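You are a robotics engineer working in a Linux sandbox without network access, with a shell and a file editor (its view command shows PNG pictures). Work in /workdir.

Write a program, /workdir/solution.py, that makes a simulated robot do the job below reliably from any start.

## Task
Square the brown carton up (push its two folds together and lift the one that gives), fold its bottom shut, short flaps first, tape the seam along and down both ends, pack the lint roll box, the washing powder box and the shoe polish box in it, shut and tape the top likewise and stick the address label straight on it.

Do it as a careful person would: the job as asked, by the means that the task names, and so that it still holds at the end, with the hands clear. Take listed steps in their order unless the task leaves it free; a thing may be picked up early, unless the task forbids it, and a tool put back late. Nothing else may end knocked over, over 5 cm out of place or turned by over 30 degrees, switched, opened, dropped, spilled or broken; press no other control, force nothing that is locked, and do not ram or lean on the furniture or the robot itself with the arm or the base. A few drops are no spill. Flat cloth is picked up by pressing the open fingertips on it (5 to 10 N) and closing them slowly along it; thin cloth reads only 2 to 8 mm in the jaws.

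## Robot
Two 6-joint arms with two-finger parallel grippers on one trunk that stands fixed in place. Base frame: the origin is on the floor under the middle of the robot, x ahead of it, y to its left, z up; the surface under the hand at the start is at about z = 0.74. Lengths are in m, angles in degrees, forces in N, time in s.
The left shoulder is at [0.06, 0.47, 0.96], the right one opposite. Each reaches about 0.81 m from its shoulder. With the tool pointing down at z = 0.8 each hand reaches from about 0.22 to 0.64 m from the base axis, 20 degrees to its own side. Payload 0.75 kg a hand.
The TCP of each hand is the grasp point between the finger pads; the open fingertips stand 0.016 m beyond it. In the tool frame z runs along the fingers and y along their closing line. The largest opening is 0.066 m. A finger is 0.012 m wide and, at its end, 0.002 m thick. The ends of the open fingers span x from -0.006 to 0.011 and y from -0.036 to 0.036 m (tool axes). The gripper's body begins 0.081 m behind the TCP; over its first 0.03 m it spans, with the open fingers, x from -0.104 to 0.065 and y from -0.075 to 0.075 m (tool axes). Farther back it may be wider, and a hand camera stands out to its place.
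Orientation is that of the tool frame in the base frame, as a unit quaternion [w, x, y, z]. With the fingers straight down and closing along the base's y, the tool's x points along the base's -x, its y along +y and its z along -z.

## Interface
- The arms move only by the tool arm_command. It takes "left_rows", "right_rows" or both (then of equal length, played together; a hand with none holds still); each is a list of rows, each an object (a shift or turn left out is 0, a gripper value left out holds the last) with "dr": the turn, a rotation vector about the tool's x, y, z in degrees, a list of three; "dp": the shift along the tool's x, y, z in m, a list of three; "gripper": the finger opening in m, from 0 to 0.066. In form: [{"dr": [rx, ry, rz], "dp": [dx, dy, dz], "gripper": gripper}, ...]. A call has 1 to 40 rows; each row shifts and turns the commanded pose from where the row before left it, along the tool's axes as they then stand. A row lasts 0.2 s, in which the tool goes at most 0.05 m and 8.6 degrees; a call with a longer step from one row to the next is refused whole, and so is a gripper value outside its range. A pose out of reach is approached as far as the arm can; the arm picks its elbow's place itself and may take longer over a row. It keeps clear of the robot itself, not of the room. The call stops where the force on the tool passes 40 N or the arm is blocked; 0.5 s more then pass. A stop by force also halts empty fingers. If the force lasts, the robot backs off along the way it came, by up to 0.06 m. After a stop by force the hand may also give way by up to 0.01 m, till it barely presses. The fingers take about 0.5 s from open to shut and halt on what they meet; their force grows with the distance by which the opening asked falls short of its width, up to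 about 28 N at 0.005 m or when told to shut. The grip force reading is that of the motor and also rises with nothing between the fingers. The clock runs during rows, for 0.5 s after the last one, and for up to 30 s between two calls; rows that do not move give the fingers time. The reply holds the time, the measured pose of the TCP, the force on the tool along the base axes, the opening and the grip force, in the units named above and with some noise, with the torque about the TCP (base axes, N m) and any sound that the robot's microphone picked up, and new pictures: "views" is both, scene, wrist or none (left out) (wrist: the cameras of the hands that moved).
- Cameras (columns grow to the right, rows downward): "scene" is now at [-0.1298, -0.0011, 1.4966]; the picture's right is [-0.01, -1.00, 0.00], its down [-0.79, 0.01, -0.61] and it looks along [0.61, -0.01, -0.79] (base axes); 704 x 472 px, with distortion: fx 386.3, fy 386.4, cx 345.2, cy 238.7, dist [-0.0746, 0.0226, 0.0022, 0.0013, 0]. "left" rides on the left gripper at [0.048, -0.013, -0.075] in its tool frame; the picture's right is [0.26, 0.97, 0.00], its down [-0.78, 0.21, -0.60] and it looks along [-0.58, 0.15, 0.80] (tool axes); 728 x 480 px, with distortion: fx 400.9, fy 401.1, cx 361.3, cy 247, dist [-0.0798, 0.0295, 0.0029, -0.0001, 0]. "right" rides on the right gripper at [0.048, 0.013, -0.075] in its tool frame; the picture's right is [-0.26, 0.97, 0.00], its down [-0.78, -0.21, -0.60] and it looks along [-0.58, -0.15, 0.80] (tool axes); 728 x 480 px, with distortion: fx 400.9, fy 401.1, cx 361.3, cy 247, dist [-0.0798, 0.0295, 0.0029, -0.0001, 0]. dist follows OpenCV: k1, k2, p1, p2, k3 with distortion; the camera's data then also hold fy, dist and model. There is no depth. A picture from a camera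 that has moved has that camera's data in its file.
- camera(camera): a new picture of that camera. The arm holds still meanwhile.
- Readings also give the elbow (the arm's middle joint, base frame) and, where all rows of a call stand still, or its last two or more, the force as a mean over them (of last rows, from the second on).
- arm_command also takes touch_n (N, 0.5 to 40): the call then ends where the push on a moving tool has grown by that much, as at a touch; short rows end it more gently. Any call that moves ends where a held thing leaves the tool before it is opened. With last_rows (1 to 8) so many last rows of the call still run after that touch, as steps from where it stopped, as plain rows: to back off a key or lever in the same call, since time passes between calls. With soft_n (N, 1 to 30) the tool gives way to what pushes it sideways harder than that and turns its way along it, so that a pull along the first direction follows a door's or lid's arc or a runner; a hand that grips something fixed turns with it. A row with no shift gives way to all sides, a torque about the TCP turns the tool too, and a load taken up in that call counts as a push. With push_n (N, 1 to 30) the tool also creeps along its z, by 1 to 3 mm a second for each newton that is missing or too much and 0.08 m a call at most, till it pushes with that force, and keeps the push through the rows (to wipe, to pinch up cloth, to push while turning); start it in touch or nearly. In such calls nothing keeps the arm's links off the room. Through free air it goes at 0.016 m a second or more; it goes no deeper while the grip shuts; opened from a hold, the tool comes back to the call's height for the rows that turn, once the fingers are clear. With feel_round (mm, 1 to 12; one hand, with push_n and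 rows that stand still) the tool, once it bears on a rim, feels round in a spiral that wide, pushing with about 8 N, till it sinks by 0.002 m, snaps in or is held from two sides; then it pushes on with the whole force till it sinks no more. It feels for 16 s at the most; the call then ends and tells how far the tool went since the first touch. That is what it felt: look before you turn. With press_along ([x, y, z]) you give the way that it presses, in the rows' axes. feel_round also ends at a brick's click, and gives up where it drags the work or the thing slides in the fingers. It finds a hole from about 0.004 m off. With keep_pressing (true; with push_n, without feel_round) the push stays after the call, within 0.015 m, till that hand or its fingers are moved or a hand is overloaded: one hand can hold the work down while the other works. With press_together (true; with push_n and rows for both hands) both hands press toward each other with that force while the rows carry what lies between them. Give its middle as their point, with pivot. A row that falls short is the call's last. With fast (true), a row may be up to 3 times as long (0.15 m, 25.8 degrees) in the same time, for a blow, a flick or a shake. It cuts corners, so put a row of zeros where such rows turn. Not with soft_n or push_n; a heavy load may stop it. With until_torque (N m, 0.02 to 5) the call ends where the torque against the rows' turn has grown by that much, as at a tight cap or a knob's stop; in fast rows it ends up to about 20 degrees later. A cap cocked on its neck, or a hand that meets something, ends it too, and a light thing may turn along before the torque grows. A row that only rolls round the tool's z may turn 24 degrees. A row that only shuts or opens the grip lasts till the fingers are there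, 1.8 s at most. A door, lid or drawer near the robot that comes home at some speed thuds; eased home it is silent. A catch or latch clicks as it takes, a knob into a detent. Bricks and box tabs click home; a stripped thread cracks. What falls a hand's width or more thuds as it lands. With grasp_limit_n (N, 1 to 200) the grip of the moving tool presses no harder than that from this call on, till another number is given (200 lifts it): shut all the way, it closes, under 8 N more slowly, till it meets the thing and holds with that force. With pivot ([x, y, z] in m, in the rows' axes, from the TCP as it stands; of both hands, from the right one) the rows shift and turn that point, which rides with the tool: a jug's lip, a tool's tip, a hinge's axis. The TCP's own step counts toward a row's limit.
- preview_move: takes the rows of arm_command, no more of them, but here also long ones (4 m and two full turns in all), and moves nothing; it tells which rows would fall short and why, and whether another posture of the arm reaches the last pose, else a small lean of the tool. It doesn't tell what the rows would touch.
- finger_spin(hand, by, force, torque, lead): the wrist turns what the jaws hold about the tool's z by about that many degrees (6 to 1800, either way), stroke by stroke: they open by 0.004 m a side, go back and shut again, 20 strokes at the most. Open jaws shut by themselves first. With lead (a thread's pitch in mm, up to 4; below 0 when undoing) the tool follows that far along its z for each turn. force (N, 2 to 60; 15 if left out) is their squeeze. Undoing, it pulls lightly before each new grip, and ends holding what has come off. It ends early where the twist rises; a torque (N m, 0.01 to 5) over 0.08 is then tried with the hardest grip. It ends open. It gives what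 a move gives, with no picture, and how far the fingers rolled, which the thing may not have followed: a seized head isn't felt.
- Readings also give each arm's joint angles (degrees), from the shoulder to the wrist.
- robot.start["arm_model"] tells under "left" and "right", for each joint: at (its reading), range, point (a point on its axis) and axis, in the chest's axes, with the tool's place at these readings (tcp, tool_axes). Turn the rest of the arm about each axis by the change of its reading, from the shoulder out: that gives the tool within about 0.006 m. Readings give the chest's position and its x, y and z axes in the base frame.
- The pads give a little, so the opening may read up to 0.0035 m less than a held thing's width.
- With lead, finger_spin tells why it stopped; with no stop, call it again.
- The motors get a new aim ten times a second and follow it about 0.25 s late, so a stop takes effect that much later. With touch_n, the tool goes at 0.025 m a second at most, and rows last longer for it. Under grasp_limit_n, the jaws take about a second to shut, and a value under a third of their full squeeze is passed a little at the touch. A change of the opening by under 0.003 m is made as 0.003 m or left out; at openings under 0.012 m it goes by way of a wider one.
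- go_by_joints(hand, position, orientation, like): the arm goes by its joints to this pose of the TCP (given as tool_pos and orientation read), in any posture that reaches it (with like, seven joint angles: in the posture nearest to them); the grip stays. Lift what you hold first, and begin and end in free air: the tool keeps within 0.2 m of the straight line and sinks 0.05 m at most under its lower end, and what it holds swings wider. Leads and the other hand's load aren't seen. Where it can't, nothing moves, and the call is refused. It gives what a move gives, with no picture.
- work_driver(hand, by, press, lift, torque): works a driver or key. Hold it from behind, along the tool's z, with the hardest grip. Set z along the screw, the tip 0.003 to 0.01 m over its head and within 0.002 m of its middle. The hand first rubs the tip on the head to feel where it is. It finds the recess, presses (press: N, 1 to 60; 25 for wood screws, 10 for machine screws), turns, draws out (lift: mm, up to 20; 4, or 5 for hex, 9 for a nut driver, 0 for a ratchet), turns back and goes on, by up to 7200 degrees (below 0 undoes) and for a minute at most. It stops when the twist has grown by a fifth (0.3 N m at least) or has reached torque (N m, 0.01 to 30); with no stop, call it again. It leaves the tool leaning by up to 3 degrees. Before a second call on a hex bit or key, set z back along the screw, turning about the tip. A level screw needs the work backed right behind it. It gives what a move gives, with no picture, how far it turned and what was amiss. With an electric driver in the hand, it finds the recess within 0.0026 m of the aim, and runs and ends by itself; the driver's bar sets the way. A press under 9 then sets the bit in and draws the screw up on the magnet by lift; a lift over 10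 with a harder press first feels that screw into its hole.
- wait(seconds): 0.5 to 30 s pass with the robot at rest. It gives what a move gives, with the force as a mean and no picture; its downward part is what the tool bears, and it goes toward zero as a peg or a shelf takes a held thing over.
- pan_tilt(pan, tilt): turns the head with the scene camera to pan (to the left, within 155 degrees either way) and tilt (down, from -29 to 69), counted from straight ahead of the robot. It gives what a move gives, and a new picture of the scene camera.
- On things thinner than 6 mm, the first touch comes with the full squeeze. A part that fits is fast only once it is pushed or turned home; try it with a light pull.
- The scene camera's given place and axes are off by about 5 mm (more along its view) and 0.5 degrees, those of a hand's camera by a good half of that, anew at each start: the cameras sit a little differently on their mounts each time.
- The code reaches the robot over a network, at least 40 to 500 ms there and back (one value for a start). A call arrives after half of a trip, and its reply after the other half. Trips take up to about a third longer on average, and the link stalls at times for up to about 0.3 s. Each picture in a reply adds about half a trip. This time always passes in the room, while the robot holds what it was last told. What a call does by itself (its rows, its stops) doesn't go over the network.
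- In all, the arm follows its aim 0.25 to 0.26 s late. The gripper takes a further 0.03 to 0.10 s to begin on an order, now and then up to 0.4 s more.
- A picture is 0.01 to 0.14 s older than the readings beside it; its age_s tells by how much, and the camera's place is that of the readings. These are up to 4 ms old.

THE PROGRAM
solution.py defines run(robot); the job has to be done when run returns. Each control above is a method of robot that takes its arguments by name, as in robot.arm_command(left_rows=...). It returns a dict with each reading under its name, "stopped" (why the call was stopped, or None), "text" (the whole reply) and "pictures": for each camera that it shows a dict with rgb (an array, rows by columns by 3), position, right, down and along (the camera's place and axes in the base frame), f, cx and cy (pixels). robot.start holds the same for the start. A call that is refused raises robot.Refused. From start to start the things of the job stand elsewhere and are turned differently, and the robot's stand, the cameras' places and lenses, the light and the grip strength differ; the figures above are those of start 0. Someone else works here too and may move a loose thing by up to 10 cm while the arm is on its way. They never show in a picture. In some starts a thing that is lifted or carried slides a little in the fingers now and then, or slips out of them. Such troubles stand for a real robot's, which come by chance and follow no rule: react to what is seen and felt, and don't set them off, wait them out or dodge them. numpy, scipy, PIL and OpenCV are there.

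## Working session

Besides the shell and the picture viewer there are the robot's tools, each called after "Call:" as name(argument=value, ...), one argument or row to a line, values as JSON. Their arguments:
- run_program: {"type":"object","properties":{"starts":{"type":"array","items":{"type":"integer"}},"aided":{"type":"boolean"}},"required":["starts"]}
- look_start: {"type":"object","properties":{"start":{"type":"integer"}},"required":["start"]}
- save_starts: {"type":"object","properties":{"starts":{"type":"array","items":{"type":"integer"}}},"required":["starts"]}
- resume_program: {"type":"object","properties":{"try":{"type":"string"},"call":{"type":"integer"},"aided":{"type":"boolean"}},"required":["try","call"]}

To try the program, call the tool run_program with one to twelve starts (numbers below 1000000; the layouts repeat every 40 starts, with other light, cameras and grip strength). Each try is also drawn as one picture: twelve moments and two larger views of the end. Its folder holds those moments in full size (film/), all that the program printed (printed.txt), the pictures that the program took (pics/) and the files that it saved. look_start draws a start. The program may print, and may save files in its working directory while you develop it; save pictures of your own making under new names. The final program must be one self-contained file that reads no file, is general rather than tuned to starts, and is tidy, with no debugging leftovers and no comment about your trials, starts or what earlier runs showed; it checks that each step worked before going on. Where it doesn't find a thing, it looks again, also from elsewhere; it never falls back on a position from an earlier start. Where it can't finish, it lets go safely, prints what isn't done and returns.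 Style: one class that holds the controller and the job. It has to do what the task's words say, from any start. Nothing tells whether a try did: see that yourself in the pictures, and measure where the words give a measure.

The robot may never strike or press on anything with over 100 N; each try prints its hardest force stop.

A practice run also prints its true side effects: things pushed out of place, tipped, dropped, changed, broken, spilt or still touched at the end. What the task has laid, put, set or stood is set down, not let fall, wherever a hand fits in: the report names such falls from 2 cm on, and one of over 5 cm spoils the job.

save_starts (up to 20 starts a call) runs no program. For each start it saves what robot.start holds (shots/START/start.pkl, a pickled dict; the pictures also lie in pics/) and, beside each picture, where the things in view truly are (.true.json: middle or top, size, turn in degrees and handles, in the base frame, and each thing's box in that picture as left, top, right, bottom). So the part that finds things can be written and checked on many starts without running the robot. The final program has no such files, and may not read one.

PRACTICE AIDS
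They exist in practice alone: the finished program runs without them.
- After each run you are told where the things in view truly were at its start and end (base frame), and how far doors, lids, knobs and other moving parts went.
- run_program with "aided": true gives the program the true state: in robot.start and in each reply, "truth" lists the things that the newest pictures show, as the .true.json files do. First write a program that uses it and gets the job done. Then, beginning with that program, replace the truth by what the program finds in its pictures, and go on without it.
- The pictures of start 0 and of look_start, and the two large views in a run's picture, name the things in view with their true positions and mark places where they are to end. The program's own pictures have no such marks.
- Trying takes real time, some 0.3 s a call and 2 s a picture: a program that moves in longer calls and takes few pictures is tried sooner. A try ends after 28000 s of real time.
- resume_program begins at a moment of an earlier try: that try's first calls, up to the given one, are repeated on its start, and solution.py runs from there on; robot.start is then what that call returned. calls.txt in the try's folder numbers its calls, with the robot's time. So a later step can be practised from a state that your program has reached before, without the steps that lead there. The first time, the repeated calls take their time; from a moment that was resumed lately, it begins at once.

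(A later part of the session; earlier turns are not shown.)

```bash
cd /workdir; cat src/a_head.py src/b_see.py
```

```text
"""Erects, packs, tapes and labels a carton with two soft six-joint arms and three cameras."""
import contextlib
import itertools

import cv2
import numpy as np
from scipy import optimize, sparse
import scipy.sparse.linalg
from scipy.spatial.transform import Rotation

X, Y, Z = np.eye(3)
NONE = np.zeros(3)
HANDS = ("left", "right")
SIDE = {"left": -1, "right": 1}
OTHER = {"left": "right", "right": "left"}
TABLE = 0.742
PLATFORM = np.array([[-0.4, -0.7, 0.833], [0.19, -0.7, 0.833], [0.19, 0.7, 0.833], [-0.4, 0.7, 0.833]])

# The joints: range, stiffness (N m a degree), lag by friction (degrees) and sag under the arm's weight (degrees a N m).
LIMITS = np.array([[-175, 175], [-104, 70], [2, 178], [-175, 175], [-105, 126], [-175, 175]], float)
STIFFNESS = np.array([1.25, 4.6, 4.0, 1.0, 1.6, 0.2])
FRICTION = np.array([0.15, 0.66, 0.42, 0.18, 0.24, 0.19])
SAG = np.array([0.0, 0.13, 0.115, 0.95, 0.45, 1.0])
UPPER_ARM, FOREARM, WRIST = np.array([0.06, 0.0, 0.3]), 0.3, 0.1998
OPEN = 0.066
DOWN = np.diag([-1.0, 1.0, -1.0])
TIP = np.array([0.0025, 0.0, 0.015])
FOLD_TIP = {"left": np.array([0.0025, -0.002, 0.016]), "right": np.array([0.0025, -0.016, 0.016])}
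FOLD_OPENING = {"left": 0.0, "right": 0.032}
REST = np.array([-10.0, -20.0, 105.0, 0.0, 85.0, 0.0])
SURVEY = np.array([[-7, 30, 63, 29, 110, -61], [58, 24, 70, -51, 63, -114], [79, -45, 154, -102, 31, -116],
                   [78, -18, 119, 153, -79, -157], [42, 35, 37, 11, 71, 128], [-40, -40, 145, 75, 90, 70],
                   [-29, -28, 150, -129, -88, 126], [40, -10, 105, 0, 85, 10]], float)


class Failed(Exception):
    """A step of the job could not be done."""


class GunDropped(Failed):
    """The tape gun has left the hand."""


def vec(*values):
    return np.array(values, float)


def sin(degrees):
    return np.sin(np.radians(degrees))


def cos(degrees):
    return np.cos(np.radians(degrees))


def unit(v):
    return np.asarray(v, float) / np.linalg.norm(v)


def wrap(degrees, period=360):
    return (degrees + period / 2) % period - period / 2


def heading(degrees):
    return vec(cos(degrees), sin(degrees), 0)


def azimuth(v):
    return np.degrees(np.arctan2(v[1], v[0]))


def turn(axis, degrees):
    """The rotation about a unit axis."""
    k = np.array([[0, -axis[2], axis[1]], [axis[2], 0, -axis[0]], [-axis[1], axis[0], 0]])
    return np.eye(3) + sin(degrees) * k + (1 - cos(degrees)) * k @ k


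def to_vector(rotation):
    return Rotation.from_matrix(rotation).as_rotvec(degrees=True)


def from_vector(degrees):
    angle = np.linalg.norm(degrees)
    return turn(degrees / angle, angle) if angle > 1e-9 else np.eye(3)


def frame(z, x=None, y=None):
    """Axes with this z, and x or y as near to the given one as can be."""
    z = unit(z)
    x = unit(np.cross(y, z) if x is None else x - z * (x @ z))
    return np.c_[x, np.cross(z, x), z]


def sloping(way, pitch):
    """Tool axes that point along a level way and down by the pitch, with the hand's camera beneath."""
    return frame(way * cos(pitch) - Z * sin(pitch), x=-way * sin(pitch) - Z * cos(pitch))


def slanting(way, cone, spin=90):
    """Tool axes that slant across the closing line toward a wall, from above or by the cone angle from the side."""
    return turn(way, cone * np.sign(way[1])) @ sloping(way, 42) @ turn(Z, spin)


def at(point, axes, tool_point=TIP, force=NONE):
    """The waypoint that brings a point of the tool to a place, where it exerts a force."""
    return point - axes @ tool_point, axes, np.r_[force, np.cross(axes @ tool_point, force)]


def shifted(waypoint, shift):
    """The waypoint moved, without its force."""
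    return at(waypoint[0] + shift, waypoint[1], NONE)


def loaded(waypoint, force, tool_point=TIP):
    """The waypoint with a further force."""
    return waypoint[0], waypoint[1], waypoint[2] + at(NONE, waypoint[1], tool_point, force)[2]


def between(a, b, share):
    return (a[0] + (b[0] - a[0]) * share, a[1] @ from_vector(to_vector(a[1].T @ b[1]) * share),
            a[2] + (b[2] - a[2]) * share)


def steps(a, b, step, angle):
    return max(1, int(np.ceil(max(np.linalg.norm(b[0] - a[0]) / step,
                                  np.linalg.norm(to_vector(a[1].T @ b[1])) / angle) - 1e-6)))


def shoulder(hand):
    return vec(0.06, -0.47 * SIDE[hand], 0.96)


def forward(hand, q):
    """The TCP, the tool's axes, the elbow and the wrist at these joint angles."""
    s = SIDE[hand]
    axes = turn(Z, s * q[0]) @ turn(Y, q[1])
    elbow = shoulder(hand) + axes @ UPPER_ARM
    axes = axes @ turn(Y, q[2])
    wrist = elbow + axes[:, 2] * FOREARM
    axes = axes @ turn(Z, s * q[3]) @ turn(Y, q[4]) @ turn(Z, s * q[5])
    return wrist + axes[:, 2] * WRIST, axes, elbow, wrist


def inverse(hand, waypoint, spare=0.008):
    """The joint angles for a pose, with the wrist bent either way; none if it leaves less reach to spare."""
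    s, upper = SIDE[hand], np.linalg.norm(UPPER_ARM)
    w = waypoint[0] - waypoint[1][:, 2] * WRIST - shoulder(hand)
    d = np.linalg.norm(w)
    if not 0.1 < d < upper + FOREARM - spare:
        return []
    d = min(d, upper + FOREARM - 0.004)
    slope = np.degrees(np.arctan2(np.hypot(w[0], w[1]), w[2]))
    lift = slope - np.degrees(np.arccos((upper**2 + d * d - FOREARM**2) / (2 * upper * d))
                              + np.arctan2(UPPER_ARM[0], UPPER_ARM[2]))
    pitch = slope + np.degrees(np.arccos((FOREARM**2 + d * d - upper**2) / (2 * FOREARM * d)))
    m = (turn(Z, azimuth(w)) @ turn(Y, pitch)).T @ waypoint[1]
    bend = np.degrees(np.arccos(np.clip(m[2, 2], -1, 1)))
    return [vec(s * azimuth(w), lift, pitch - lift, s * azimuth(k * m[:, 2]), k * bend,
                s * azimuth((-k * m[2, 0], k * m[2, 1]))) for k in (1, -1)]


def nearest(hand, waypoint, like, spare):
    found = [like + wrap(q - like) for q in inverse(hand, waypoint, spare)]
    return min(found, key=lambda q: np.abs(q - like).sum()) if found else None


def margin(q):
    return min((q - LIMITS[:, 0]).min(), (LIMITS[:, 1] - q).min())


def jacobian(hand, q):
    """The TCP's shift and turn for a turn of each joint (radians)."""
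    s = SIDE[hand]
    tcp, axes, elbow, wrist = forward(hand, q)
    base = turn(Z, s * q[0])
    fore = base @ turn(Y, q[1] + q[2])
    turns = np.array([s * Z, base[:, 1], base[:, 1], s * fore[:, 2], (fore @ turn(Z, s * q[3]))[:, 1], s * axes[:, 2]])
    places = np.array([shoulder(hand), shoulder(hand), elbow, wrist, wrist, wrist])
    return np.c_[np.cross(turns, tcp - places), turns].T


def own_weight(hand, q):
    """The torque with which each joint holds the arm up."""
    tcp, axes, elbow, wrist = forward(hand, q)
    torque = np.zeros(6)
    for weight, centre, joints in ((7.8, (shoulder(hand) + elbow) / 2, 2), (8.8, (elbow + wrist) / 2, 3),
                                   (8.3, wrist + axes @ vec(-0.012, 0, 0.085), 6)):
        torque[:joints] += (jacobian(hand, q).T @ np.r_[weight * Z, np.cross(centre - tcp, weight * Z)])[:joints]
    return torque


def project(view, points):
    """The pixels (column, row) of points; those outside the lens's field land far off the picture."""
    local = (np.asarray(points) - view["place"]) @ view["axes"]
    depth = np.maximum(local[..., 2], 1e-3)
    x, y = np.clip(local[..., 0] / depth, -2, 2), np.clip(local[..., 1] / depth, -2, 2)
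    k1, k2, p1, p2, k3 = view["dist"]
    r2 = x * x + y * y
    gain = 1 + r2 * (k1 + r2 * (k2 + r2 * k3))
    return np.stack([view["f"] * (x * gain + 2 * p1 * x * y + p2 * (r2 + 2 * x * x)) + view["cx"],
                     view["fy"] * (y * gain + p1 * (r2 + 2 * y * y) + 2 * p2 * x * y) + view["cy"]], -1)


def undistort(view, pixels):
    """The rays through pixels in the camera's axes, with z = 1."""
    lens = np.array([[view["f"], 0, view["cx"]], [0, view["fy"], view["cy"]], [0, 0, 1.0]])
    flat = cv2.undistortPoints(np.asarray(pixels, float).reshape(-1, 1, 2), lens, np.asarray(view["dist"], float))
    return np.c_[flat.reshape(-1, 2), np.ones(len(flat))]


def on_level(view, pixels, z):
    rays = undistort(view, pixels) @ view["axes"].T
    return view["place"] + rays * ((z - view["place"][2]) / np.minimum(rays[:, 2], -1e-3))[:, None]


def corrected(shot, error):
    """A picture with its camera's true pose, given six joint offsets and the mount's shift and turn."""
    place, axes = shot["place"], shot["axes"]
    if shot["camera"] in HANDS:
        read, true = forward(shot["camera"], shot["q"]), forward(shot["camera"], shot["q"] + error[:6])
        change = true[1] @ read[1].T
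        place, axes = true[0] + change @ (place - read[0]), change @ axes
    return {**shot, "place": place + axes @ error[6:9], "axes": axes @ from_vector(error[9:])}


def feature_tracks(shots):
    """Points seen in three pictures or more, each as a list of (picture, ray in its camera's axes)."""
    sift, found = cv2.SIFT_create(1500, contrastThreshold=0.02), []
    for shot in shots:
        zoom = 2 if shot["camera"] == "scene" else 1
        grey = cv2.resize(cv2.cvtColor(shot["rgb"], cv2.COLOR_RGB2GRAY), None, fx=zoom, fy=zoom,
                          interpolation=cv2.INTER_CUBIC)
        lit = (cv2.blur(grey, (15, 15)) > 0.35 * np.percentile(grey, 85)).astype(np.uint8)
        keys, marks = sift.detectAndCompute(grey, cv2.erode(lit, np.ones((9, 9), np.uint8)))
        pixels = (np.array([k.pt for k in keys] or [(0, 0)]) + 0.5) / zoom - 0.5
        found.append((marks, undistort(shot, pixels), on_level(shot, pixels, TABLE + 0.03)))
    parent = {}

    def root(node):
        while parent.setdefault(node, node) != node:
            node = parent[node]
        return node

    for i, j in itertools.combinations(range(len(shots)), 2):
        if shots[i]["camera"] == shots[j]["camera"] == "scene" or min(len(found[i][1]), len(found[j][1])) < 12:
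            continue
        pairs = np.array([(a.queryIdx, a.trainIdx) for a, b in cv2.BFMatcher().knnMatch(found[i][0], found[j][0], 2)
                          if a.distance < 0.75 * b.distance], int).reshape(-1, 2)
        pairs = pairs[np.linalg.norm(found[i][2][pairs[:, 0]] - found[j][2][pairs[:, 1]], axis=1) < 0.25]
        if len(pairs) >= 12:
            good = cv2.findEssentialMat(found[i][1][pairs[:, 0], :2], found[j][1][pairs[:, 1], :2], np.eye(3),
                                        cv2.RANSAC, 0.999, 0.003)[1]
            if good is not None and np.count_nonzero(good) >= 10:
                for a, b in pairs[good.ravel() > 0]:
                    parent[root((i, a))] = root((j, b))
    groups = {}
    for node in list(parent):
        groups.setdefault(root(node), []).append(node)
    return [[(i, found[i][1][k]) for i, k in group] for group in groups.values()
            if len({i for i, _ in group}) == len(group) >= 3]


def meeting_point(places, directions):
    across = np.eye(3) - directions[:, :, None] * directions[:, None, :] / (directions**2).sum(1)[:, None, None]
    return np.linalg.solve(across.sum(0) + 1e-9 * np.eye(3), np.einsum("nij,nj->i", across, places))


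def adjust_bundle(shots):
    """The errors of the arms and camera mounts that make the pictures agree, and each camera's count of good points."""
    cameras, tracks, points = HANDS + ("scene",), [], []
    for track in feature_tracks(shots):
        point = meeting_point(np.array([shots[i]["place"] for i, _ in track]),
                              np.array([shots[i]["axes"] @ ray for i, ray in track]))
        if 0.2 < point[0] < 1.0 and 0.66 < point[2] < 1.05:
            tracks.append(track)
            points.append(point)
    if len(tracks) < 50:
        raise Failed("the cameras see too little to be calibrated")
    seen_in = np.array([i for track in tracks for i, _ in track])
    which = np.array([n for n, track in enumerate(tracks) for _ in track])
    rays = np.array([ray[:2] for track in tracks for _, ray in track])
    owner = np.array([cameras.index(shot["camera"]) for shot in shots])
    spread = np.outer((1, 1, 2), (0.6, 0.4, 0.4, 2, 2, 1.5, 0.0025, 0.0025, 0.0035, 0.2, 0.2, 0.2))
    prior = np.r_[(0.7 / spread.ravel())**2, np.full(3 * len(points), 10.0)]
    columns = np.repeat(np.c_[owner[seen_in, None] * 12 + np.arange(12), 36 + which[:, None] * 3 + np.arange(3)], 2, 0)
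    errors, points = np.zeros((3, 12)), np.array(points)

    def misfit(error, point):
        views = [corrected(shot, error[k]) for shot, k in zip(shots, owner)]
        local = np.einsum("nji,nj->ni", np.array([v["axes"] for v in views])[seen_in],
                          point[which] - np.array([v["place"] for v in views])[seen_in])
        return (local[:, :2] / local[:, 2:] - rays) * 400

    for tolerance in np.maximum(25 * 0.75**np.arange(20), 0.7):
        miss = misfit(errors, points)
        weight = 1 / np.sqrt(1 + (miss**2).sum(1, keepdims=True) / tolerance**2)
        slopes = [misfit(errors + 1e-5 * e, points) for e in np.eye(12)]
        slopes += [misfit(errors, points + 1e-5 * e) for e in np.eye(3)]
        slopes = np.stack([(s - miss) * weight / 1e-5 for s in slopes], -1)
        system = sparse.csr_matrix((slopes.ravel(), (np.repeat(np.arange(miss.size), 15), columns.ravel())),
                                   shape=(miss.size, len(prior)))
        change = sparse.linalg.spsolve((system.T @ system + sparse.diags(prior)).tocsc(),
                                       system.T @ (miss * weight).ravel()
                                       + prior * np.r_[errors.ravel(), np.zeros(points.size)])
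        errors, points = errors - change[:36].reshape(3, 12), points - change[36:].reshape(-1, 3)
    good = np.linalg.norm(misfit(errors, points), axis=1) < 1.2
    return dict(zip(cameras, errors)), np.bincount(owner[seen_in][good], minlength=3)


def block(centre, yaw, size):
    """An upright box as an obstacle: its middle, axes and half size."""
    return np.array(centre, float), turn(Z, yaw), np.array(size, float) / 2


def on_table(place, size, offset=(0, 0)):
    """A block on the table; place is x, y and heading, and the offset goes along and across that heading."""
    return block(vec(*place[:2], TABLE + size[2] / 2) + turn(Z, place[2]) @ vec(*offset[:2], 0), place[2], size)


def gap_to(spheres, box):
    """The least distance of spheres (rows of x, y, z, radius) from a box."""
    out = np.abs((spheres[:, :3] - box[0]) @ box[1]) - box[2]
    return (np.linalg.norm(np.maximum(out, 0), axis=1) + np.minimum(out.max(1), 0) - spheres[:, 3]).min()


def footprint(box):
    """Points round the sides of an upright box, as spheres 5 mm over the table."""
    corners = box[0] + np.array([(-1, -1, 0), (1, -1, 0), (1, 1, 0), (-1, 1, 0)]) * box[2] @ box[1].T
    ring = np.linspace(corners, np.roll(corners, -1, 0), 8, endpoint=False).reshape(-1, 3)
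    return np.c_[ring[:, :2], np.full((len(ring), 2), (TABLE + 0.005, 0))]


def clearance(things, zones):
    """The least distance over the table between small blocks and larger ones."""
    points = np.concatenate([footprint(thing) for thing in things])
    return min((gap_to(points, zone) for zone in zones), default=1.0)


def gap_between(a, b):
    return (np.linalg.norm(a[:, None, :3] - b[None, :, :3], axis=2) - a[:, 3:] - b[:, 3]).min()


def hand_spheres(opening):
    """The fingers (first ten rows), rail, cameras and wrist as spheres in the tool's axes."""
    finger = ((0.0025, 0.001, 0.010, 0.005), (0.002, 0.002, -0.004, 0.009), (0, 0.004, -0.02, 0.014),
              (0, 0.006, -0.04, 0.02), (0, 0.008, -0.062, 0.025))
    return np.array([(x, s * (opening / 2 + y), z, r) for x, y, z, r in finger for s in (-1, 1)]
                    + [(x, y, -0.097, 0.017) for x in (-0.012, 0.012) for y in np.linspace(-0.06, 0.06, 5)]
                    + [(0.046, -0.01, -0.094, 0.018), (0.046, 0.01, -0.094, 0.018), (-0.055, 0, -0.12, 0.028),
                       (-0.086, 0, -0.118, 0.028), (0, 0, -0.135, 0.04), (0, 0, -0.17, 0.035), (0, 0, -0.2, 0.04)])


def placed(spheres, pose):
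    return np.c_[pose[0] + spheres[:, :3] @ pose[1].T, spheres[:, 3]]


def rod(a, b, radius, count):
    return np.c_[np.linspace(a, b, count), np.full(count, radius)]


def log_colour(rgb):
    """Log ratios of red to green and green to blue, and the log brightness."""
    level = np.log(cv2.GaussianBlur(rgb.astype(np.float32), (0, 0), 0.6) + 6)
    return np.stack([level[..., 0] - level[..., 1], level[..., 1] - level[..., 2], level.mean(-1)], -1)


def sample(image, pixels):
    flat = np.asarray(pixels, np.float32).reshape(len(pixels), -1, 2)
    values = cv2.remap(image, flat[..., 0], flat[..., 1], cv2.INTER_LINEAR, borderMode=cv2.BORDER_REPLICATE)
    return values.reshape(pixels.shape[:-1] + image.shape[2:])


def in_sight(view, points, faces=()):
    """Which points lie in the picture with neither an arm nor one of the faces before them."""
    pixels, rays = project(view, points), points - view["place"]
    seen = (pixels > 3).all(1) & (pixels < np.array(view["rgb"].shape[1::-1]) - 4).all(1)
    length = np.linalg.norm(rays, axis=1)
    rays = rays / length[:, None]
    spheres = np.concatenate(view["arms"])
    spheres = spheres[np.linalg.norm(spheres[:, :3] - view["place"], axis=1) > spheres[:, 3] + 0.012]
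    centres = spheres[:, :3] - view["place"]
    along = rays @ centres.T
    seen &= ~(((centres**2).sum(1) - along**2 < spheres[:, 3]**2) & (along > 0) & (along < length[:, None])).any(1)
    for face in [PLATFORM, *faces]:
        normal = np.cross(face[1] - face[0], face[2] - face[1])
        reach = ((face[0] - view["place"]) @ normal) / (rays @ normal + 1e-15)
        hits = view["place"] + rays * reach[:, None]
        inward = np.cross(normal, np.roll(face, -1, 0) - face)
        seen &= ~((hits @ inward.T > (inward * face).sum(1)).all(1) & (reach > 0) & (reach < length - 0.004))
    return seen


def wood_colour(views):
    """The table's colour in one camera's pictures, against which all other colours are judged."""
    points = np.random.default_rng(0).random((3000, 3)) * (0.45, 0.9, 0) + (0.24, -0.5, TABLE)
    colours = np.concatenate([sample(log_colour(v["rgb"]), project(v, points))[in_sight(v, points)] for v in views])
    return np.median(colours[colours[:, 2] > np.percentile(colours[:, 2], 55)], 0)


def likeness(view, colour):
    """How much each pixel has a colour, from 0 to 1."""
    a, b, light = np.moveaxis(view["colour"], -1, 0)
    ramps = {"card": lambda: ((a + 0.045 * light - 0.022) / 0.035, (0.3 - a + b) / 0.1),
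             "green": lambda: ((-a - 0.14) / 0.12, (b + 0.2) / 0.1),
             "blue": lambda: ((-a - b - 0.5) / 0.15, (-b - 0.25) / 0.1),
             "red": lambda: ((a - 0.2) / 0.15, (a - b - 0.25) / 0.15),
             "gun": lambda: ((a - 0.17) / 0.1, (a + b - 0.3) / 0.15),
             "white": lambda: ((-a - b - 0.12) / 0.1, (light + 0.6) / 0.25, (a + 0.3) / 0.1, (b + 0.42) / 0.1),
             "dark": lambda: ((-light - 0.5) / 0.25, (-a - b - 0.15) / 0.12)}[colour]()
    return np.clip(np.min(ramps, 0), 0, 1).astype(np.float32)


def outline(view, faces):
    mask = np.zeros(view["rgb"].shape[:2], np.uint8)
    for face in faces:
        ring = np.linspace(face, np.roll(face, -1, 0), 3, endpoint=False, axis=1).reshape(-1, 3)
        cv2.fillPoly(mask, [np.round(project(view, ring) * 16).astype(np.int32)], 1, shift=4)
    return mask.astype(np.float32)


def coverage(view, faces, colour):
    """The share of a thing's outside that shows its colour, as far as that is in sight."""
    faces = np.array(faces)
    centres, normals = faces.mean(1), np.cross(faces[:, 1] - faces[:, 0], faces[:, 2] - faces[:, 1])
    facing = ((centres - centres.mean(0)) * normals).sum(1) * ((view["place"] - centres) * normals).sum(1) > 0
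    points = np.concatenate([(k * faces + (1 - k) * centres[:, None])[facing].reshape(-1, 3) for k in (0.3, 0.8)])
    seen = in_sight(view, points)
    shades = {"colour": sample(view["colour"], project(view, points))}
    return likeness(shades, colour)[seen].sum() / max(seen.sum(), 0.4 * len(seen))


def rims(faces):
    return np.concatenate([np.stack([face, np.roll(face, -1, 0)], 1) for face in faces])


def fit(views, model, guess, spread, colour, screens=(), scales=(1, 0.5, 0.2, 0.08)):
    """The parameters at which a model's edges lie best on those in the pictures, and how well they do (0 to 1).

    The model gives the faces and the edges of the thing; screens are faces that may hide it."""
    guess, spread, random = np.array(guess, float), np.array(spread, float), np.random.default_rng(0)
    best, maps, quality = guess, [likeness(view, colour) for view in views], 0.0
    counts = np.ceil(np.linalg.norm(np.diff(model(guess)[1], axis=1)[:, 0], axis=1) / 0.008).astype(int)
    edge = np.repeat(np.arange(len(counts)), counts)
    share = np.concatenate([(np.arange(n) + 0.5) / n for n in counts])[:, None]

    def points(edges):
        return edges[edge, 0] * (1 - share) + edges[edge, 1] * share

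    for scale in scales:
        faces, edges = model(best)
        here, moved = points(edges), [points(model(best + 0.01 * s)[1]) for s in np.diag(spread)]
        profiles, slopes, offsets = [], [], np.arange(-40, 40.1, 0.5)
        for view, like in zip(views, maps):
            pixels = project(view, here)
            tangent = project(view, here + 0.01 * (edges[edge, 1] - edges[edge, 0])) - pixels
            tangent /= np.linalg.norm(tangent, axis=1, keepdims=True) + 1e-9
            seen = in_sight(view, here, list(faces) + list(screens))
            if not seen.any():
                continue
            pixels, tangent = pixels[seen], tangent[seen]
            normal = tangent[:, ::-1] * (1, -1)
            line = pixels[:, None] + offsets[:, None] * normal[:, None]
            shade = sum(sample(view["colour"], line + k * tangent[:, None]) for k in (-1.2, 0, 1.2)) * vec(0.6, 0.6, 0.33)
            jump = np.linalg.norm(np.roll(shade, -2, 1) - np.roll(shade, 2, 1), axis=2)
            mask, has = outline(view, faces), sample(like, line)
            side = sample(mask, pixels + 3 * normal) - sample(mask, pixels - 3 * normal)
            border = sum(np.roll(has, -k, 1) - np.roll(has, k, 1) for k in (1, 2, 4, 6)) / 4
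            profiles.append(0.6 * jump / (jump + 0.15) + 0.6 * side[:, None] * border)
            slopes.append(np.stack([((project(view, m[seen]) - pixels) * normal).sum(1) * 100 for m in moved], 1))
        if not profiles:
            return best, 0.0
        profiles, slopes = np.concatenate(profiles).astype(np.float32), np.concatenate(slopes)
        profiles -= np.median(profiles[:, 50:-50], axis=1, keepdims=True)
        profiles[:, :8] = profiles[:, -8:] = 0
        blur = np.clip(0.25 * scale * np.median(np.linalg.norm(slopes, axis=1)), 0.4, 4)
        smooth = cv2.GaussianBlur(profiles, (0, 1), 2 * blur)

        def scores(changes):
            where = np.clip(80 + 2 * changes @ slopes.T, 0, 159.9)
            low, rows = where.astype(int), np.arange(len(slopes))
            value = smooth[rows, low] + (smooth[rows, low + 1] - smooth[rows, low]) * (where - low)
            return value.mean(1) - 0.001 * (((best - guess) / spread + changes)**2).sum(1)

        change = np.zeros(len(guess))
        for reach in (1, 0.5):
            tries = np.r_[[change], change + random.uniform(-1, 1, (700, len(guess))) * scale * reach]
            change = tries[scores(tries).argmax()]
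        for reach, axis in itertools.product((1, 0.3, 0.1), np.eye(len(guess))):
            tries = change + np.linspace(-1, 1, 21)[:, None] * axis * scale * reach
            change = tries[scores(tries).argmax()]
        best, quality = best + change * spread, scores(change[None])[0] * min(1, len(slopes) / (0.25 * len(edge)))
    return best, quality


def from_above(view, colour, z):
    """A grid over the table at height z, 4 mm fine, and how much it has a colour: -0.5 to 0.5, or 0 where hidden."""
    grid = np.stack(np.meshgrid(np.arange(0.08, 0.8, 0.004), np.arange(-0.68, 0.48, 0.004), [z], indexing="ij"), -1)[:, :, 0]
    seen = in_sight(view, grid.reshape(-1, 3)).reshape(grid.shape[:2])
    return grid, (sample(cv2.blur(likeness(view, colour), (2, 2)), project(view, grid)) - 0.5) * seen


def candidates(view, colour, z, size, yaws, count=2, rim=0.02):
    """The places and headings at which a rectangle of a colour stands out best from what lies round it."""
    grid, like = from_above(view, colour, z)
    reach = int((np.hypot(*size[:2]) / 2 + rim) / 0.004) + 2
    cells = np.moveaxis(np.mgrid[-reach:reach + 1, -reach:reach + 1], 0, -1) * 0.004
    scores = []
    for yaw in yaws:
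        out = (np.abs(cells @ turn(Z, yaw)[:2, :2]) - np.array(size[:2]) / 2).max(-1)
        inside, ring = out < 0, (out > 0.002) & (out < rim)
        scores.append(cv2.filter2D(like, -1, inside / inside.sum() - 0.7 * ring / ring.sum(), borderType=cv2.BORDER_CONSTANT))
    scores, found = np.array(scores), []
    while len(found) < count and scores.max() > 0.3:
        k, i, j = np.unravel_index(scores.argmax(), scores.shape)
        found.append(vec(*grid[i, j, :2], yaws[k]))
        scores[:, np.linalg.norm(grid - grid[i, j], axis=-1) < 0.7 * size[1]] = 0
    return found


def fit_card(view, model, guess, spread, search=False):
    """Fits a model of the carton; a search goes on round the guess where it fits badly."""
    def tried(start):
        place, quality = fit([view], model, start, spread, "card")
        return place, quality * coverage(view, model(place)[0], "card")

    fits = [tried(guess)]
    if search and fits[0][1] < 0.22:
        shifts = itertools.product(np.linspace(-0.12, 0.12, 9), np.linspace(-0.12, 0.12, 9), range(-45, 46, 15))
        starts = [np.r_[guess[:3] + shift, guess[3:]] for shift in shifts]
        fits += map(tried, sorted(starts, key=lambda start: -coverage(view, model(start)[0], "card"))[:25])
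    return max(fits, key=lambda found: found[1])


def best_fit(fits, least):
    place, quality = max(fits, key=lambda found: found[1], default=(None, 0))
    return place if quality > least else None


def quad(centre, u, v):
    return np.array([centre - u - v, centre + u - v, centre + u + v, centre - u + v])


def cuboid(centre, axes, half):
    h = axes.T * np.array(half)[:, None]
    return [quad(centre + s * h[k], h[k - 1], h[k - 2]) for k in range(3) for s in (-1, 1)]


def disc(centre, axes, radius, count=16):
    return centre + radius * np.array([heading(a) for a in np.arange(count) * 360 / count]) @ axes.T
```

```bash
cd /workdir; cat src/c_things.py src/d_ctrl.py
```

```text
# The things: sizes in m. The gun's axes are x toward its nose, y to the side that trails, z toward its hub.
GOODS = {"lint roll box": ("green", vec(0.105, 0.047, 0.047)), "washing powder box": ("blue", vec(0.085, 0.052, 0.04)),
         "shoe polish box": ("red", vec(0.08, 0.045, 0.036))}
LONG, SHORT, WALL, FLAP, FLOOR = 0.1135, 0.0785, 0.051, 0.075, 0.007
NEAR, FAR, RIGHT, LEFT = range(4)
SQUEEZE, LEANS, PACKING_LEANS = 6, (10, 25, -10, 33, 40, -25, 48, 55, -40), (10, 20)
# A fingertip holds on card only end on, or else slanting across its closing line: the tool's pitch and spin for that.
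DRAGGING = (85, 0), (85, 90), (85, -90), (80, 0), (48, 90), (48, -90), (53, 90), (53, -90), (40, 90), (40, -90)
# Places along the open carton, and the tilts with which a hand gets there past the short flaps.
TILTS = (-0.085, -0.02, 0.02, 0.085), (-27, 0, 0, 27)
FLAT = vec(0.372, 0.25)
LABEL, LABEL_HEIGHT = vec(0.114, 0.076), 0.075
ROLL, ROLLER, HANDLE = vec(0.0325, 0.01, 0.001), vec(0.141, -0.051, 0.001), vec(-0.091, -0.017, 0.002)
GRIP, ROLLER_RADIUS, ON_TOP, TAIL = vec(-0.066, -0.018, -0.003), 0.0125, 0.0115, -0.052
NOSE, SLIP = 0.15, (-0.012, -0.004)
SEAM = ((-0.16, 0.035, 15), (-0.16, TAIL, 18), (-0.126, 0.015, 18), (0, ON_TOP, 4), (0.11, ON_TOP, -45), (0.145, -0.006, -50), (0.145, -0.018, -63))
GUN_SPHERES = np.r_[[(*(ROLL + 0.03 * heading(a)), 0.027) for a in range(0, 360, 45)],
                    rod(ROLLER - 0.018 * Z, ROLLER + 0.018 * Z, 0.014, 3), rod((-0.15, -0.017, 0), (0.11, -0.03, 0), 0.016, 8)]
SHAPES = {"gun": (((0.13, 0.024, 0.044), HANDLE), ((0.106, 0.06, 0.06), ROLL), ((0.06, 0.106, 0.06), ROLL),
                  ((0.085, 0.085, 0.06), ROLL), ((0.08, 0.06, 0.056), (0.115, -0.035))),
          "label": (((0.145, 0.12, 0.076), (0.0145, 0)),), "flat": (((*FLAT, 0.011), NONE),),
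          **{name: ((size, NONE),) for name, (_, size) in GOODS.items()}}

# Where both arms reach the carton best: x, y and the heading of its seam, for standing it up, shutting and packing it.
STANDING, PACKING = vec(0.34, -0.08, 95), vec(0.335, 0.0, 90)
SHUTTING = np.linspace((0.39, -0.14, 136), (0.385, -0.08, 141.5), 7)


def blocks(name, place):
    return [on_table(place, size, offset) for size, offset in SHAPES[name]]


def box_model(size):
    def model(p):
        faces = cuboid(vec(p[0], p[1], TABLE + size[2] / 2), turn(Z, p[2]), size / 2)
        return faces, rims(faces)
    return model


def flat_model(p):
    """The flat carton from above: p is its middle and the heading toward its left fold."""
    along, across, centre = heading(p[2]), heading(p[2] - 90), vec(p[0], p[1], TABLE + 0.011)
    faces = [quad(centre + along * s + across * t, along * length, across * width)
             for s, length in ((0.111, 0.075), (-0.075, 0.111)) for t, width in ((-0.088, 0.037), (0, 0.051), (0.088, 0.037))]
    return faces, rims(faces)


def tube_model(p):
    """The opened carton on its side: p is the middle of its lower wall, its heading and the angle at its left fold."""
    along, across = heading(p[2]), heading(p[2] - 90)
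    long, short = along * 0.112, (Z * sin(p[3]) - along * cos(p[3])) * 0.0765
    centre = vec(p[0], p[1], TABLE + 0.003) + short
    faces = [quad(centre + s * out + across * t, side, across * width) for out, side in ((short, long), (long, short))
             for s in (-1, 1) for t, width in ((-0.088, 0.037), (0, 0.051), (0.088, 0.037))]
    return faces, rims(faces)


def hanging_label(tip, yaw):
    """The label in the fingertips: p is its slip along and across, its turn and its droop."""
    def model(p):
        along, across = heading(yaw + p[2]), heading(yaw + p[2] + 90)
        start, faces = tip + turn(Z, yaw) @ vec(p[0], p[1], 0) - 0.017 * (along - 0.2 * Z), []
        for share in (0.15, 0.75, 1, 1.05):
            half = (along * cos(12 + share * p[3]) - Z * sin(12 + share * p[3])) * LABEL[0] / 8
            faces.append(quad(start + half, half, across * LABEL[1] / 2))
            start = start + 2 * half
        edges = rims(faces)
        middles = edges.mean(1)
        return faces, edges[(np.linalg.norm(middles[:, None] - middles, axis=2) < 1e-6).sum(1) == 1]
    return model


def label_model(p, height=LABEL_HEIGHT):
    """The label lying flat: p is its middle and the heading from its free end to its other."""
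    face = quad(vec(p[0], p[1], TABLE + height), heading(p[2]) * LABEL[0] / 2, heading(p[2] + 90) * LABEL[1] / 2)
    return [face], rims([face])


def gun_shape(origin, axes):
    top, bottom = disc(ROLL + 0.0235 * Z, np.eye(3), 0.053), disc(ROLL - 0.0235 * Z, np.eye(3), 0.053)
    handle = cuboid(HANDLE, np.eye(3), (0.063, 0.0105, 0.013))
    tape = [np.array([a - 0.0235 * Z, b - 0.0235 * Z, b + 0.0235 * Z, a + 0.0235 * Z])
            for a, b in ((vec(0.076, 0.04, 0.001), vec(0.124, -0.059, 0.001)),
                         (vec(0.124, -0.059, 0.001), ROLLER + vec(0.008, -0.012, 0)))]
    faces = [top, bottom] + handle + tape + [np.array([top[i - 1], top[i], bottom[i], bottom[i - 1]]) for i in range(16)]
    edges = np.r_[rims([top, bottom, disc(ROLL + 0.0235 * Z, np.eye(3), 0.037)] + handle),
                  [face[pair] for face in tape for pair in ([0, 1], [2, 3])]]
    return [origin + face @ axes.T for face in faces], origin + edges @ axes.T


def gun_model(p):
    return gun_shape(vec(p[0], p[1], TABLE + 0.029), turn(Z, p[2]))


def gun_in_hand(p):
    """The gun's origin and axes in the tool's: p is its swing, lean and twist in the jaws and its slip along x and z."""
    axes = (turn(Z, p[1]) @ turn(X, p[2]) @ turn(Y, p[0] - 90) @ DOWN @ turn(Z, 180)).T
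    return -axes @ (GRIP + vec(p[3], 0, p[4])), axes


def carton_faces(centre, along, across, up, upper, lower):
    """The walls and flaps. Flap angles go by side: ahead along, back along, ahead across, back across."""
    faces = []
    for k, (out, edge, hinge) in enumerate(((along * LONG, across * SHORT, WALL - 0.003),
                                            (-along * LONG, across * SHORT, WALL - 0.003),
                                            (across * SHORT, along * LONG, WALL), (-across * SHORT, along * LONG, WALL))):
        inward = unit(np.cross(up, edge))
        inward *= -np.sign(inward @ out)
        faces.append(quad(centre + out, edge, up * hinge))
        for way, angle in ((up, upper[k]), (-up, lower[k])):
            flap = (way * cos(angle) + inward * sin(angle)) * (FLAP + 0.003 * sin(angle)**2) / 2
            faces.append(quad(centre + out + way * hinge + flap, edge * (0.96 if k < 2 else 0.995), flap))
    return faces


def carton_model(height, lower):
    """The standing carton: p is its middle, heading, skew and the angles of its upper flaps."""
    def model(p):
        faces = carton_faces(vec(p[0], p[1], height), heading(p[2]), heading(p[2] + 90 + p[3]), Z, p[4:], [lower] * 4)
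        return faces, rims(faces)
    return model


MODELS = {"gun": (gun_model, "gun", 0.2), "label": (label_model, "white", 0.3), "flat": (flat_model, "card", 0.12),
          **{name: (box_model(size), colour, 0.24) for name, (colour, size) in GOODS.items()}}


class Packer:
    """The controller of the two arms, and the job."""

    def __init__(self, robot):
        self.robot, self.reading, self.heard = robot, robot.start, []
        self.error = {camera: np.zeros(12) for camera in HANDS + ("scene",)}
        self.opening = {hand: OPEN for hand in HANDS}
        self.held = {hand: np.zeros((0, 4)) for hand in HANDS}
        self.payload = {hand: (0.0, NONE) for hand in HANDS}
        self.aim, self.aim_joints, self.sent, self.trim, self.drag = {}, {}, {}, {}, {}
        self.obstacles = {"platform": block((-0.117, 0, 0.79), 0, (0.6, 1.3, 0.086)),
                          "leaflets": block((0.96, 0, 0.85), 0, (0.4, 2, 0.3)),
                          "other work": block((0.6, 0.7, 0.78), 0, (0.56, 0.6, 0.1)),
                          "head": block((-0.25, 0, 1.3), 0, (0.3, 0.16, 0.9))}
        self.wood, self.things, self.way_back, self.filled = {}, {}, {}, LONG - 0.003
        self.carton = self.height = self.lower = self.gun = self.least_swing = None
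        for hand in HANDS:
            self.adopt(hand)

    # Readings

    def call(self, control, **arguments):
        reply = getattr(self.robot, control)(**arguments)
        if "left_tool_pos" in reply:
            self.reading = reply
        self.heard += [line for line in reply["text"].split("\n") if line.startswith("heard")]
        if self.gun is not None and self.width("right") < 0.012:
            self.gun = None
            for hand in HANDS:
                self.adopt(hand)
            raise GunDropped("the tape gun has slipped from the hand")
        return reply

    def read_pose(self, hand):
        w, x, y, z = self.reading[hand + "_orientation"]
        return np.array(self.reading[hand + "_tool_pos"]), Rotation.from_quat([x, y, z, w]).as_matrix()

    def joints(self, hand):
        """The true joint angles; the finer reading of the tool's pose sharpens them."""
        q = np.delete(self.reading[hand + "_joint angles"], 2)
        (place, axes), model = self.read_pose(hand), forward(hand, q)
        q = q + self.joint_change(hand, q, place - model[0], to_vector(axes @ model[1].T))
        return q + self.error[hand][:6]

    def joint_change(self, hand, q, shift, twist):
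        scale = vec(1, 1, 1, 0.2, 0.2, 0.2)
        slopes = jacobian(hand, q) * scale[:, None]
        return np.linalg.solve(slopes.T @ slopes + 4e-4 * np.eye(6), slopes.T @ (np.r_[np.degrees(shift), twist] * scale))

    def pose(self, hand):
        return at(*forward(hand, self.joints(hand))[:2], NONE)

    def point(self, hand, tool_point=TIP):
        place, axes, _ = self.pose(hand)
        return place + axes @ tool_point

    def width(self, hand):
        return self.reading[hand + "_width"]

    def adopt(self, hand):
        """Takes the hand's present pose as its aim, as the robot does after a stop."""
        self.aim_joints[hand], self.aim[hand], self.sent[hand] = self.joints(hand), self.pose(hand), self.read_pose(hand)
        self.trim[hand], self.drag[hand] = np.zeros(6), np.zeros(6)

    def shoot(self, camera, head=None):
        """A picture with its camera's pose as read; head is the pan and tilt for the scene camera."""
        if head is None or np.abs(np.subtract(self.reading["head pan, tilt"], head)).max() < 1:
            picture = self.call("camera", camera=camera)["pictures"][camera]
        else:
            picture = self.call("pan_tilt", pan=float(head[0]), tilt=float(head[1]))["pictures"][camera]
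        shot = {key: picture[key] for key in ("f", "fy", "cx", "cy", "dist")}
        shot.update(camera=camera, rgb=np.ascontiguousarray(picture["rgb"], np.uint8), place=np.array(picture["position"]),
                    axes=frame(np.array(picture["along"]), x=np.array(picture["right"])),
                    arms=[self.spheres(hand, self.joints(hand)) for hand in HANDS])
        if camera in HANDS:
            shot["q"] = self.joints(camera) - self.error[camera][:6]
        return shot

    # Room for the arms

    def spheres(self, hand, q, opening=None):
        """The hand, what it holds, the forearm and the upper arm (last twelve rows)."""
        tcp, axes, elbow, wrist = forward(hand, q)
        tool = np.r_[hand_spheres(self.opening[hand] if opening is None else opening), self.held[hand]]
        return np.r_[placed(tool, (tcp, axes)), rod(wrist, elbow, 0.042, 7), rod(elbow, shoulder(hand), 0.045, 5)]

    def room(self, hand, path, opening=None, ignore=(), extra=(), fingers=True, partner=True):
        """The least distance from anything at each posture of a path."""
        boxes = [box for name, box in self.obstacles.items() if not name.startswith(tuple(ignore))] + list(extra)
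        others = rod(shoulder(hand), shoulder(hand) - 0.12 * Z, 0.08, 3)
        if partner:
            others = np.r_[others, self.spheres(OTHER[hand], self.aim_joints[OTHER[hand]])]
        gaps = []
        for q in path:
            body = self.spheres(hand, q, opening)[0 if fingers else 10:]
            gap = min(gap_between(body[:-8], others), gap_between(body[:-13], body[-4:]),
                      (body[:, 2] - body[:, 3]).min() - TABLE, *(gap_to(body[:-2], box) for box in boxes))
            gaps.append(min(gap, gap_between(body, others[3:])) if partner else gap)
        return np.array(gaps)

    def trace(self, hand, waypoints, start=None):
        """Joint paths along waypoints within the joints' ranges: from a start, or with reach to spare for each bend of the wrist."""
        dense = [waypoints[0]]
        for a, b in zip(waypoints, waypoints[1:]):
            count = steps(a, b, 0.03, 12)
            dense += [between(a, b, (i + 1) / count) for i in range(count)]
        paths = []
        for q in inverse(hand, dense[0]) if start is None else [start]:
            path = []
            for waypoint in dense:
                last, q = q, nearest(hand, waypoint, q, 0.008 if start is None else 0)
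                if q is None or margin(q - self.error[hand][:6]) < 2 or np.abs(q - last).max() > 50:
                    break
                path.append(q)
            else:
                paths.append(np.array(path))
        return paths

    def ease(self, hand, path):
        """How well a joint path keeps from the joints' ends, a straight wrist and a stretched elbow; 1 at best."""
        return min(1, min(map(margin, path)) / 15, np.abs(path[:, 4]).min() / 25, (path[:, 2].min() - 20) / 25)

    def workable(self, hand, waypoints, least=0.004, **options):
        return any(self.ease(hand, path) > 0.15 and self.room(hand, path, partner=False, **options).min() > least
                   for path in self.trace(hand, waypoints))

    def easiest(self, hand, choices, enough=0.6):
        """The first list of waypoints that the arm follows with enough ease, or else the one with the most."""
        return max(choices, key=lambda waypoints: min(enough, max((self.ease(hand, path) for path in self.trace(hand, waypoints)), default=-9)))

    def route(self, hand, goal):
        """Postures that lead through free air to the goal."""
        start, random = self.aim_joints[hand], np.random.default_rng(0)
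        ends = self.room(hand, [start, goal]) - 0.004

        def free(a, b):
            path = np.linspace(a, b, int(np.abs(b - a).max() / 4) + 2)
            need = np.minimum(ends[0] + 0.001 * np.abs(path - start).max(1), ends[1] + 0.001 * np.abs(path - goal).max(1))
            return all(self.room(hand, [path[i]])[0] >= min(need[i], 0.03) for i in random.permutation(len(path)))

        if free(start, goal):
            return [goal]
        trees = [[start]], [[goal]]
        for attempt in range(3000):
            near, far = trees[attempt % 2], trees[1 - attempt % 2]
            branch = near[random.integers(len(near)) if attempt > 150 else 0]
            via = branch[-1] + random.random() * (far[0][0] - branch[-1]) * (attempt % 3 > 0)
            via = via + random.normal(size=6) * vec(15, 15, 15, 25, 20, 25) * min(2, 0.4 + attempt / 100)
            if margin(via) < 8 or via[2] < 20 or not free(branch[-1], via):
                continue
            near.append(branch + [via])
            for other in sorted(far, key=lambda b: np.abs(b[-1] - via).sum())[:2] + far[:1]:
                if free(via, other[-1]):
                    way = near[-1] + other[::-1]
                    return (way[::-1] if attempt % 2 else way)[1:]
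        raise Failed(f"the {hand} arm finds no free way")

    # Motion

    def command(self, hand, q, load):
        """The pose to ask for, so that the soft joints come to q and the tool exerts the load."""
        self.drag[hand] = np.clip(self.drag[hand] + (q - self.aim_joints[hand]) / 0.5, -1, 1)
        self.aim_joints[hand] = q
        weight, centre = self.payload[hand]
        load = load + np.r_[weight * Z, np.cross(forward(hand, q)[1] @ centre, weight * Z)]
        ask = (q - self.error[hand][:6] + SAG * own_weight(hand, q) + FRICTION * self.drag[hand] + self.trim[hand]
               + jacobian(hand, q).T @ load / STIFFNESS)
        return forward(hand, np.clip(ask, LIMITS[:, 0] + 0.3, LIMITS[:, 1] - 0.3))[:2]

    def play(self, poses, grip, **options):
        """Sends the hands through lists of commanded poses; false if the robot stopped short."""
        rows = {hand: [] for hand in poses}
        for goals in zip(*poses.values()):
            legs = {hand: (at(*self.sent[hand], NONE), at(*goal, NONE)) for hand, goal in zip(poses, goals)}
            count = max(steps(a, b, 0.048, 8.3) for a, b in legs.values())
            for (hand, (a, b)), i in itertools.product(legs.items(), range(count)):
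                (place, axes), self.sent[hand] = self.sent[hand], between(a, b, (i + 1) / count)[:2]
                rows[hand].append({"dp": (axes.T @ (self.sent[hand][0] - place)).tolist(),
                                   "dr": to_vector(axes.T @ self.sent[hand][1]).tolist(),
                                   **({"gripper": float(grip[hand])} if hand in grip else {})})
        self.opening.update(grip)
        for first in range(0, len(rows[next(iter(rows))]), 40):
            reply = self.call("arm_command", **{hand + "_rows": rows[hand][first:first + 40] for hand in rows}, **options)
            if reply["stopped"] or "out of reach" in reply["text"]:
                for hand in rows:
                    self.adopt(hand)
                return False
        return True

    def move(self, paths, step=0.02, angle=6, grip=None, hold=0, **options):
        """Moves the hands together along equally long lists of waypoints, by so much a row."""
        aims = {hand: [(self.aim[hand], self.aim_joints[hand])] for hand in paths}
        for goals in zip(*paths.values()):
            legs = {hand: (aims[hand][-1][0], goal) for hand, goal in zip(paths, goals)}
            count = max(max(steps(a, b, step, angle), int(np.linalg.norm(b[2][:3] - a[2][:3]) / 3)) for a, b in legs.values())
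            for (hand, (a, b)), i in itertools.product(legs.items(), range(count)):
                waypoint = between(a, b, (i + 1) / count)
                q = nearest(hand, waypoint, aims[hand][-1][1], -0.008)
                if q is None or margin(q - self.error[hand][:6]) < -3:
                    raise Failed(f"the {hand} arm can't follow its path")
                aims[hand].append((waypoint, q))
        poses = {}
        for hand, path in aims.items():
            poses[hand] = [self.command(hand, q, waypoint[2]) for waypoint, q in path[1:]]
            poses[hand] += poses[hand][-1:] * hold
            self.aim[hand] = path[-1][0]
        return self.play(poses, grip or {}, **options)

    def go(self, hand, *waypoints, grip=None, **options):
        return self.move({hand: waypoints}, grip=None if grip is None else {hand: grip}, **options)

    def shift(self, hand, by, **options):
        return self.go(hand, shifted(self.aim[hand], by), **options)

    def set_grip(self, hand, opening, force=200):
        return self.go(hand, self.aim[hand], grip=opening, hold=3 if force == 200 else 6, grasp_limit_n=force)

    def settle(self, *hands, within=0.002, but=(), rounds=4):
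        """Trims the command till the fingertips are at their aim, except along the given directions."""
        for _ in range(rounds):
            astray = {}
            for hand in hands:
                place, axes, _ = self.pose(hand)
                miss, twist = self.aim[hand][0] - place, to_vector(self.aim[hand][1] @ axes.T)
                for direction in but:
                    miss, twist = miss - direction * (direction @ miss), NONE
                if np.linalg.norm(miss) > within or np.linalg.norm(twist) > 600 * within:
                    self.trim[hand] = np.clip(self.trim[hand] + 0.8 * self.joint_change(
                        hand, self.aim_joints[hand], miss, twist), -4, 4)
                    astray[hand] = [self.aim[hand]]
            if not astray or not self.move(astray, hold=1):
                return

    def jump(self, hand, q):
        """Goes to a posture nearby by the joints, which also ties the rows' commanded pose down anew."""
        self.trim[hand] = np.zeros(6)
        place, axes = self.sent[hand] = self.command(hand, q, np.zeros(6))
        self.aim[hand] = at(*forward(hand, q)[:2], NONE)
        x, y, z, w = Rotation.from_matrix(axes).as_quat().tolist()
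        try:
            stopped = self.call("go_by_joints", hand=hand, position=place.tolist(), orientation=[w, x, y, z],
                                like=np.insert(q - self.error[hand][:6], 2, 0).tolist())["stopped"]
        except self.robot.Refused:
            stopped = True
        if stopped:
            self.adopt(hand)
        return not stopped

    def swing(self, hand, goal):
        """Turns the joints evenly to a posture. Rows leave the bend of a straight wrist open, so it passes that by the joints."""
        def rest_of_way():
            return np.linspace(self.aim_joints[hand], goal, int(np.abs(goal - self.aim_joints[hand]).max() / 6) + 2)

        if np.abs(rest_of_way()[:, 4]).min() < 15 and all(self.jump(hand, q) for q in rest_of_way()[:0:-10][::-1]):
            return True
        return (self.play({hand: [self.command(hand, q, np.zeros(6)) for q in rest_of_way()[1:]]}, {})
                and np.abs(self.joints(hand) - goal).max() < 40)

    def travel(self, hand, goal, grip=None):
        """Takes the arm through free air to a posture."""
        if grip is not None and grip != self.opening[hand]:
            self.set_grip(hand, grip)
        for _ in range(4):
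            if all(self.swing(hand, via) for via in self.route(hand, goal)):
                self.jump(hand, goal)
                if np.abs(self.joints(hand) - goal).max() < 15:
                    return
            log("astray", self.joints(hand), goal)
            self.adopt(hand)
        raise Failed(f"the {hand} arm is held up on its way")

    def approach(self, hand, waypoints, grip=None):
        """Travels to the first waypoint, in the posture in which the arm can best follow them all."""
        paths = self.trace(hand, waypoints)
        if not paths:
            raise Failed(f"the {hand} arm can't reach its work")
        best = max(paths, key=lambda path: self.ease(hand, path) - np.abs(path[0] - self.aim_joints[hand]).sum() / 1500)
        self.travel(hand, best[0], grip)

    def rest(self, *hands):
        for hand in hands:
            if np.abs(self.aim_joints[hand] - REST).max() > 1:
                self.travel(hand, REST)

    def calibrate(self):
        """Finds the offsets of the joints and camera mounts from pictures taken in many postures."""
        self.obstacles["unseen"] = block((0.5, 0, 0.78), 0, (0.7, 1.4, 0.1))
        self.rest(*HANDS)
        shots = [self.shoot("scene", head) for head in ((15, 50), (-15, 50), (0, 55))]
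        for hand in HANDS:
            for q in SURVEY:
                self.travel(hand, q)
                shots.append(self.shoot(hand))
            self.rest(hand)
        self.error, counts = adjust_bundle(shots)
        if counts[:2].min() < 100 or counts[2] < 20:
            raise Failed("the cameras could not be calibrated")
        for hand in HANDS:
            self.aim_joints[hand] = self.aim_joints[hand] + self.error[hand][:6]
            self.aim[hand] = at(*forward(hand, self.aim_joints[hand])[:2], NONE)
        for camera, error in self.error.items():
            self.wood[camera] = wood_colour([corrected(shot, error) for shot in shots if shot["camera"] == camera])
```

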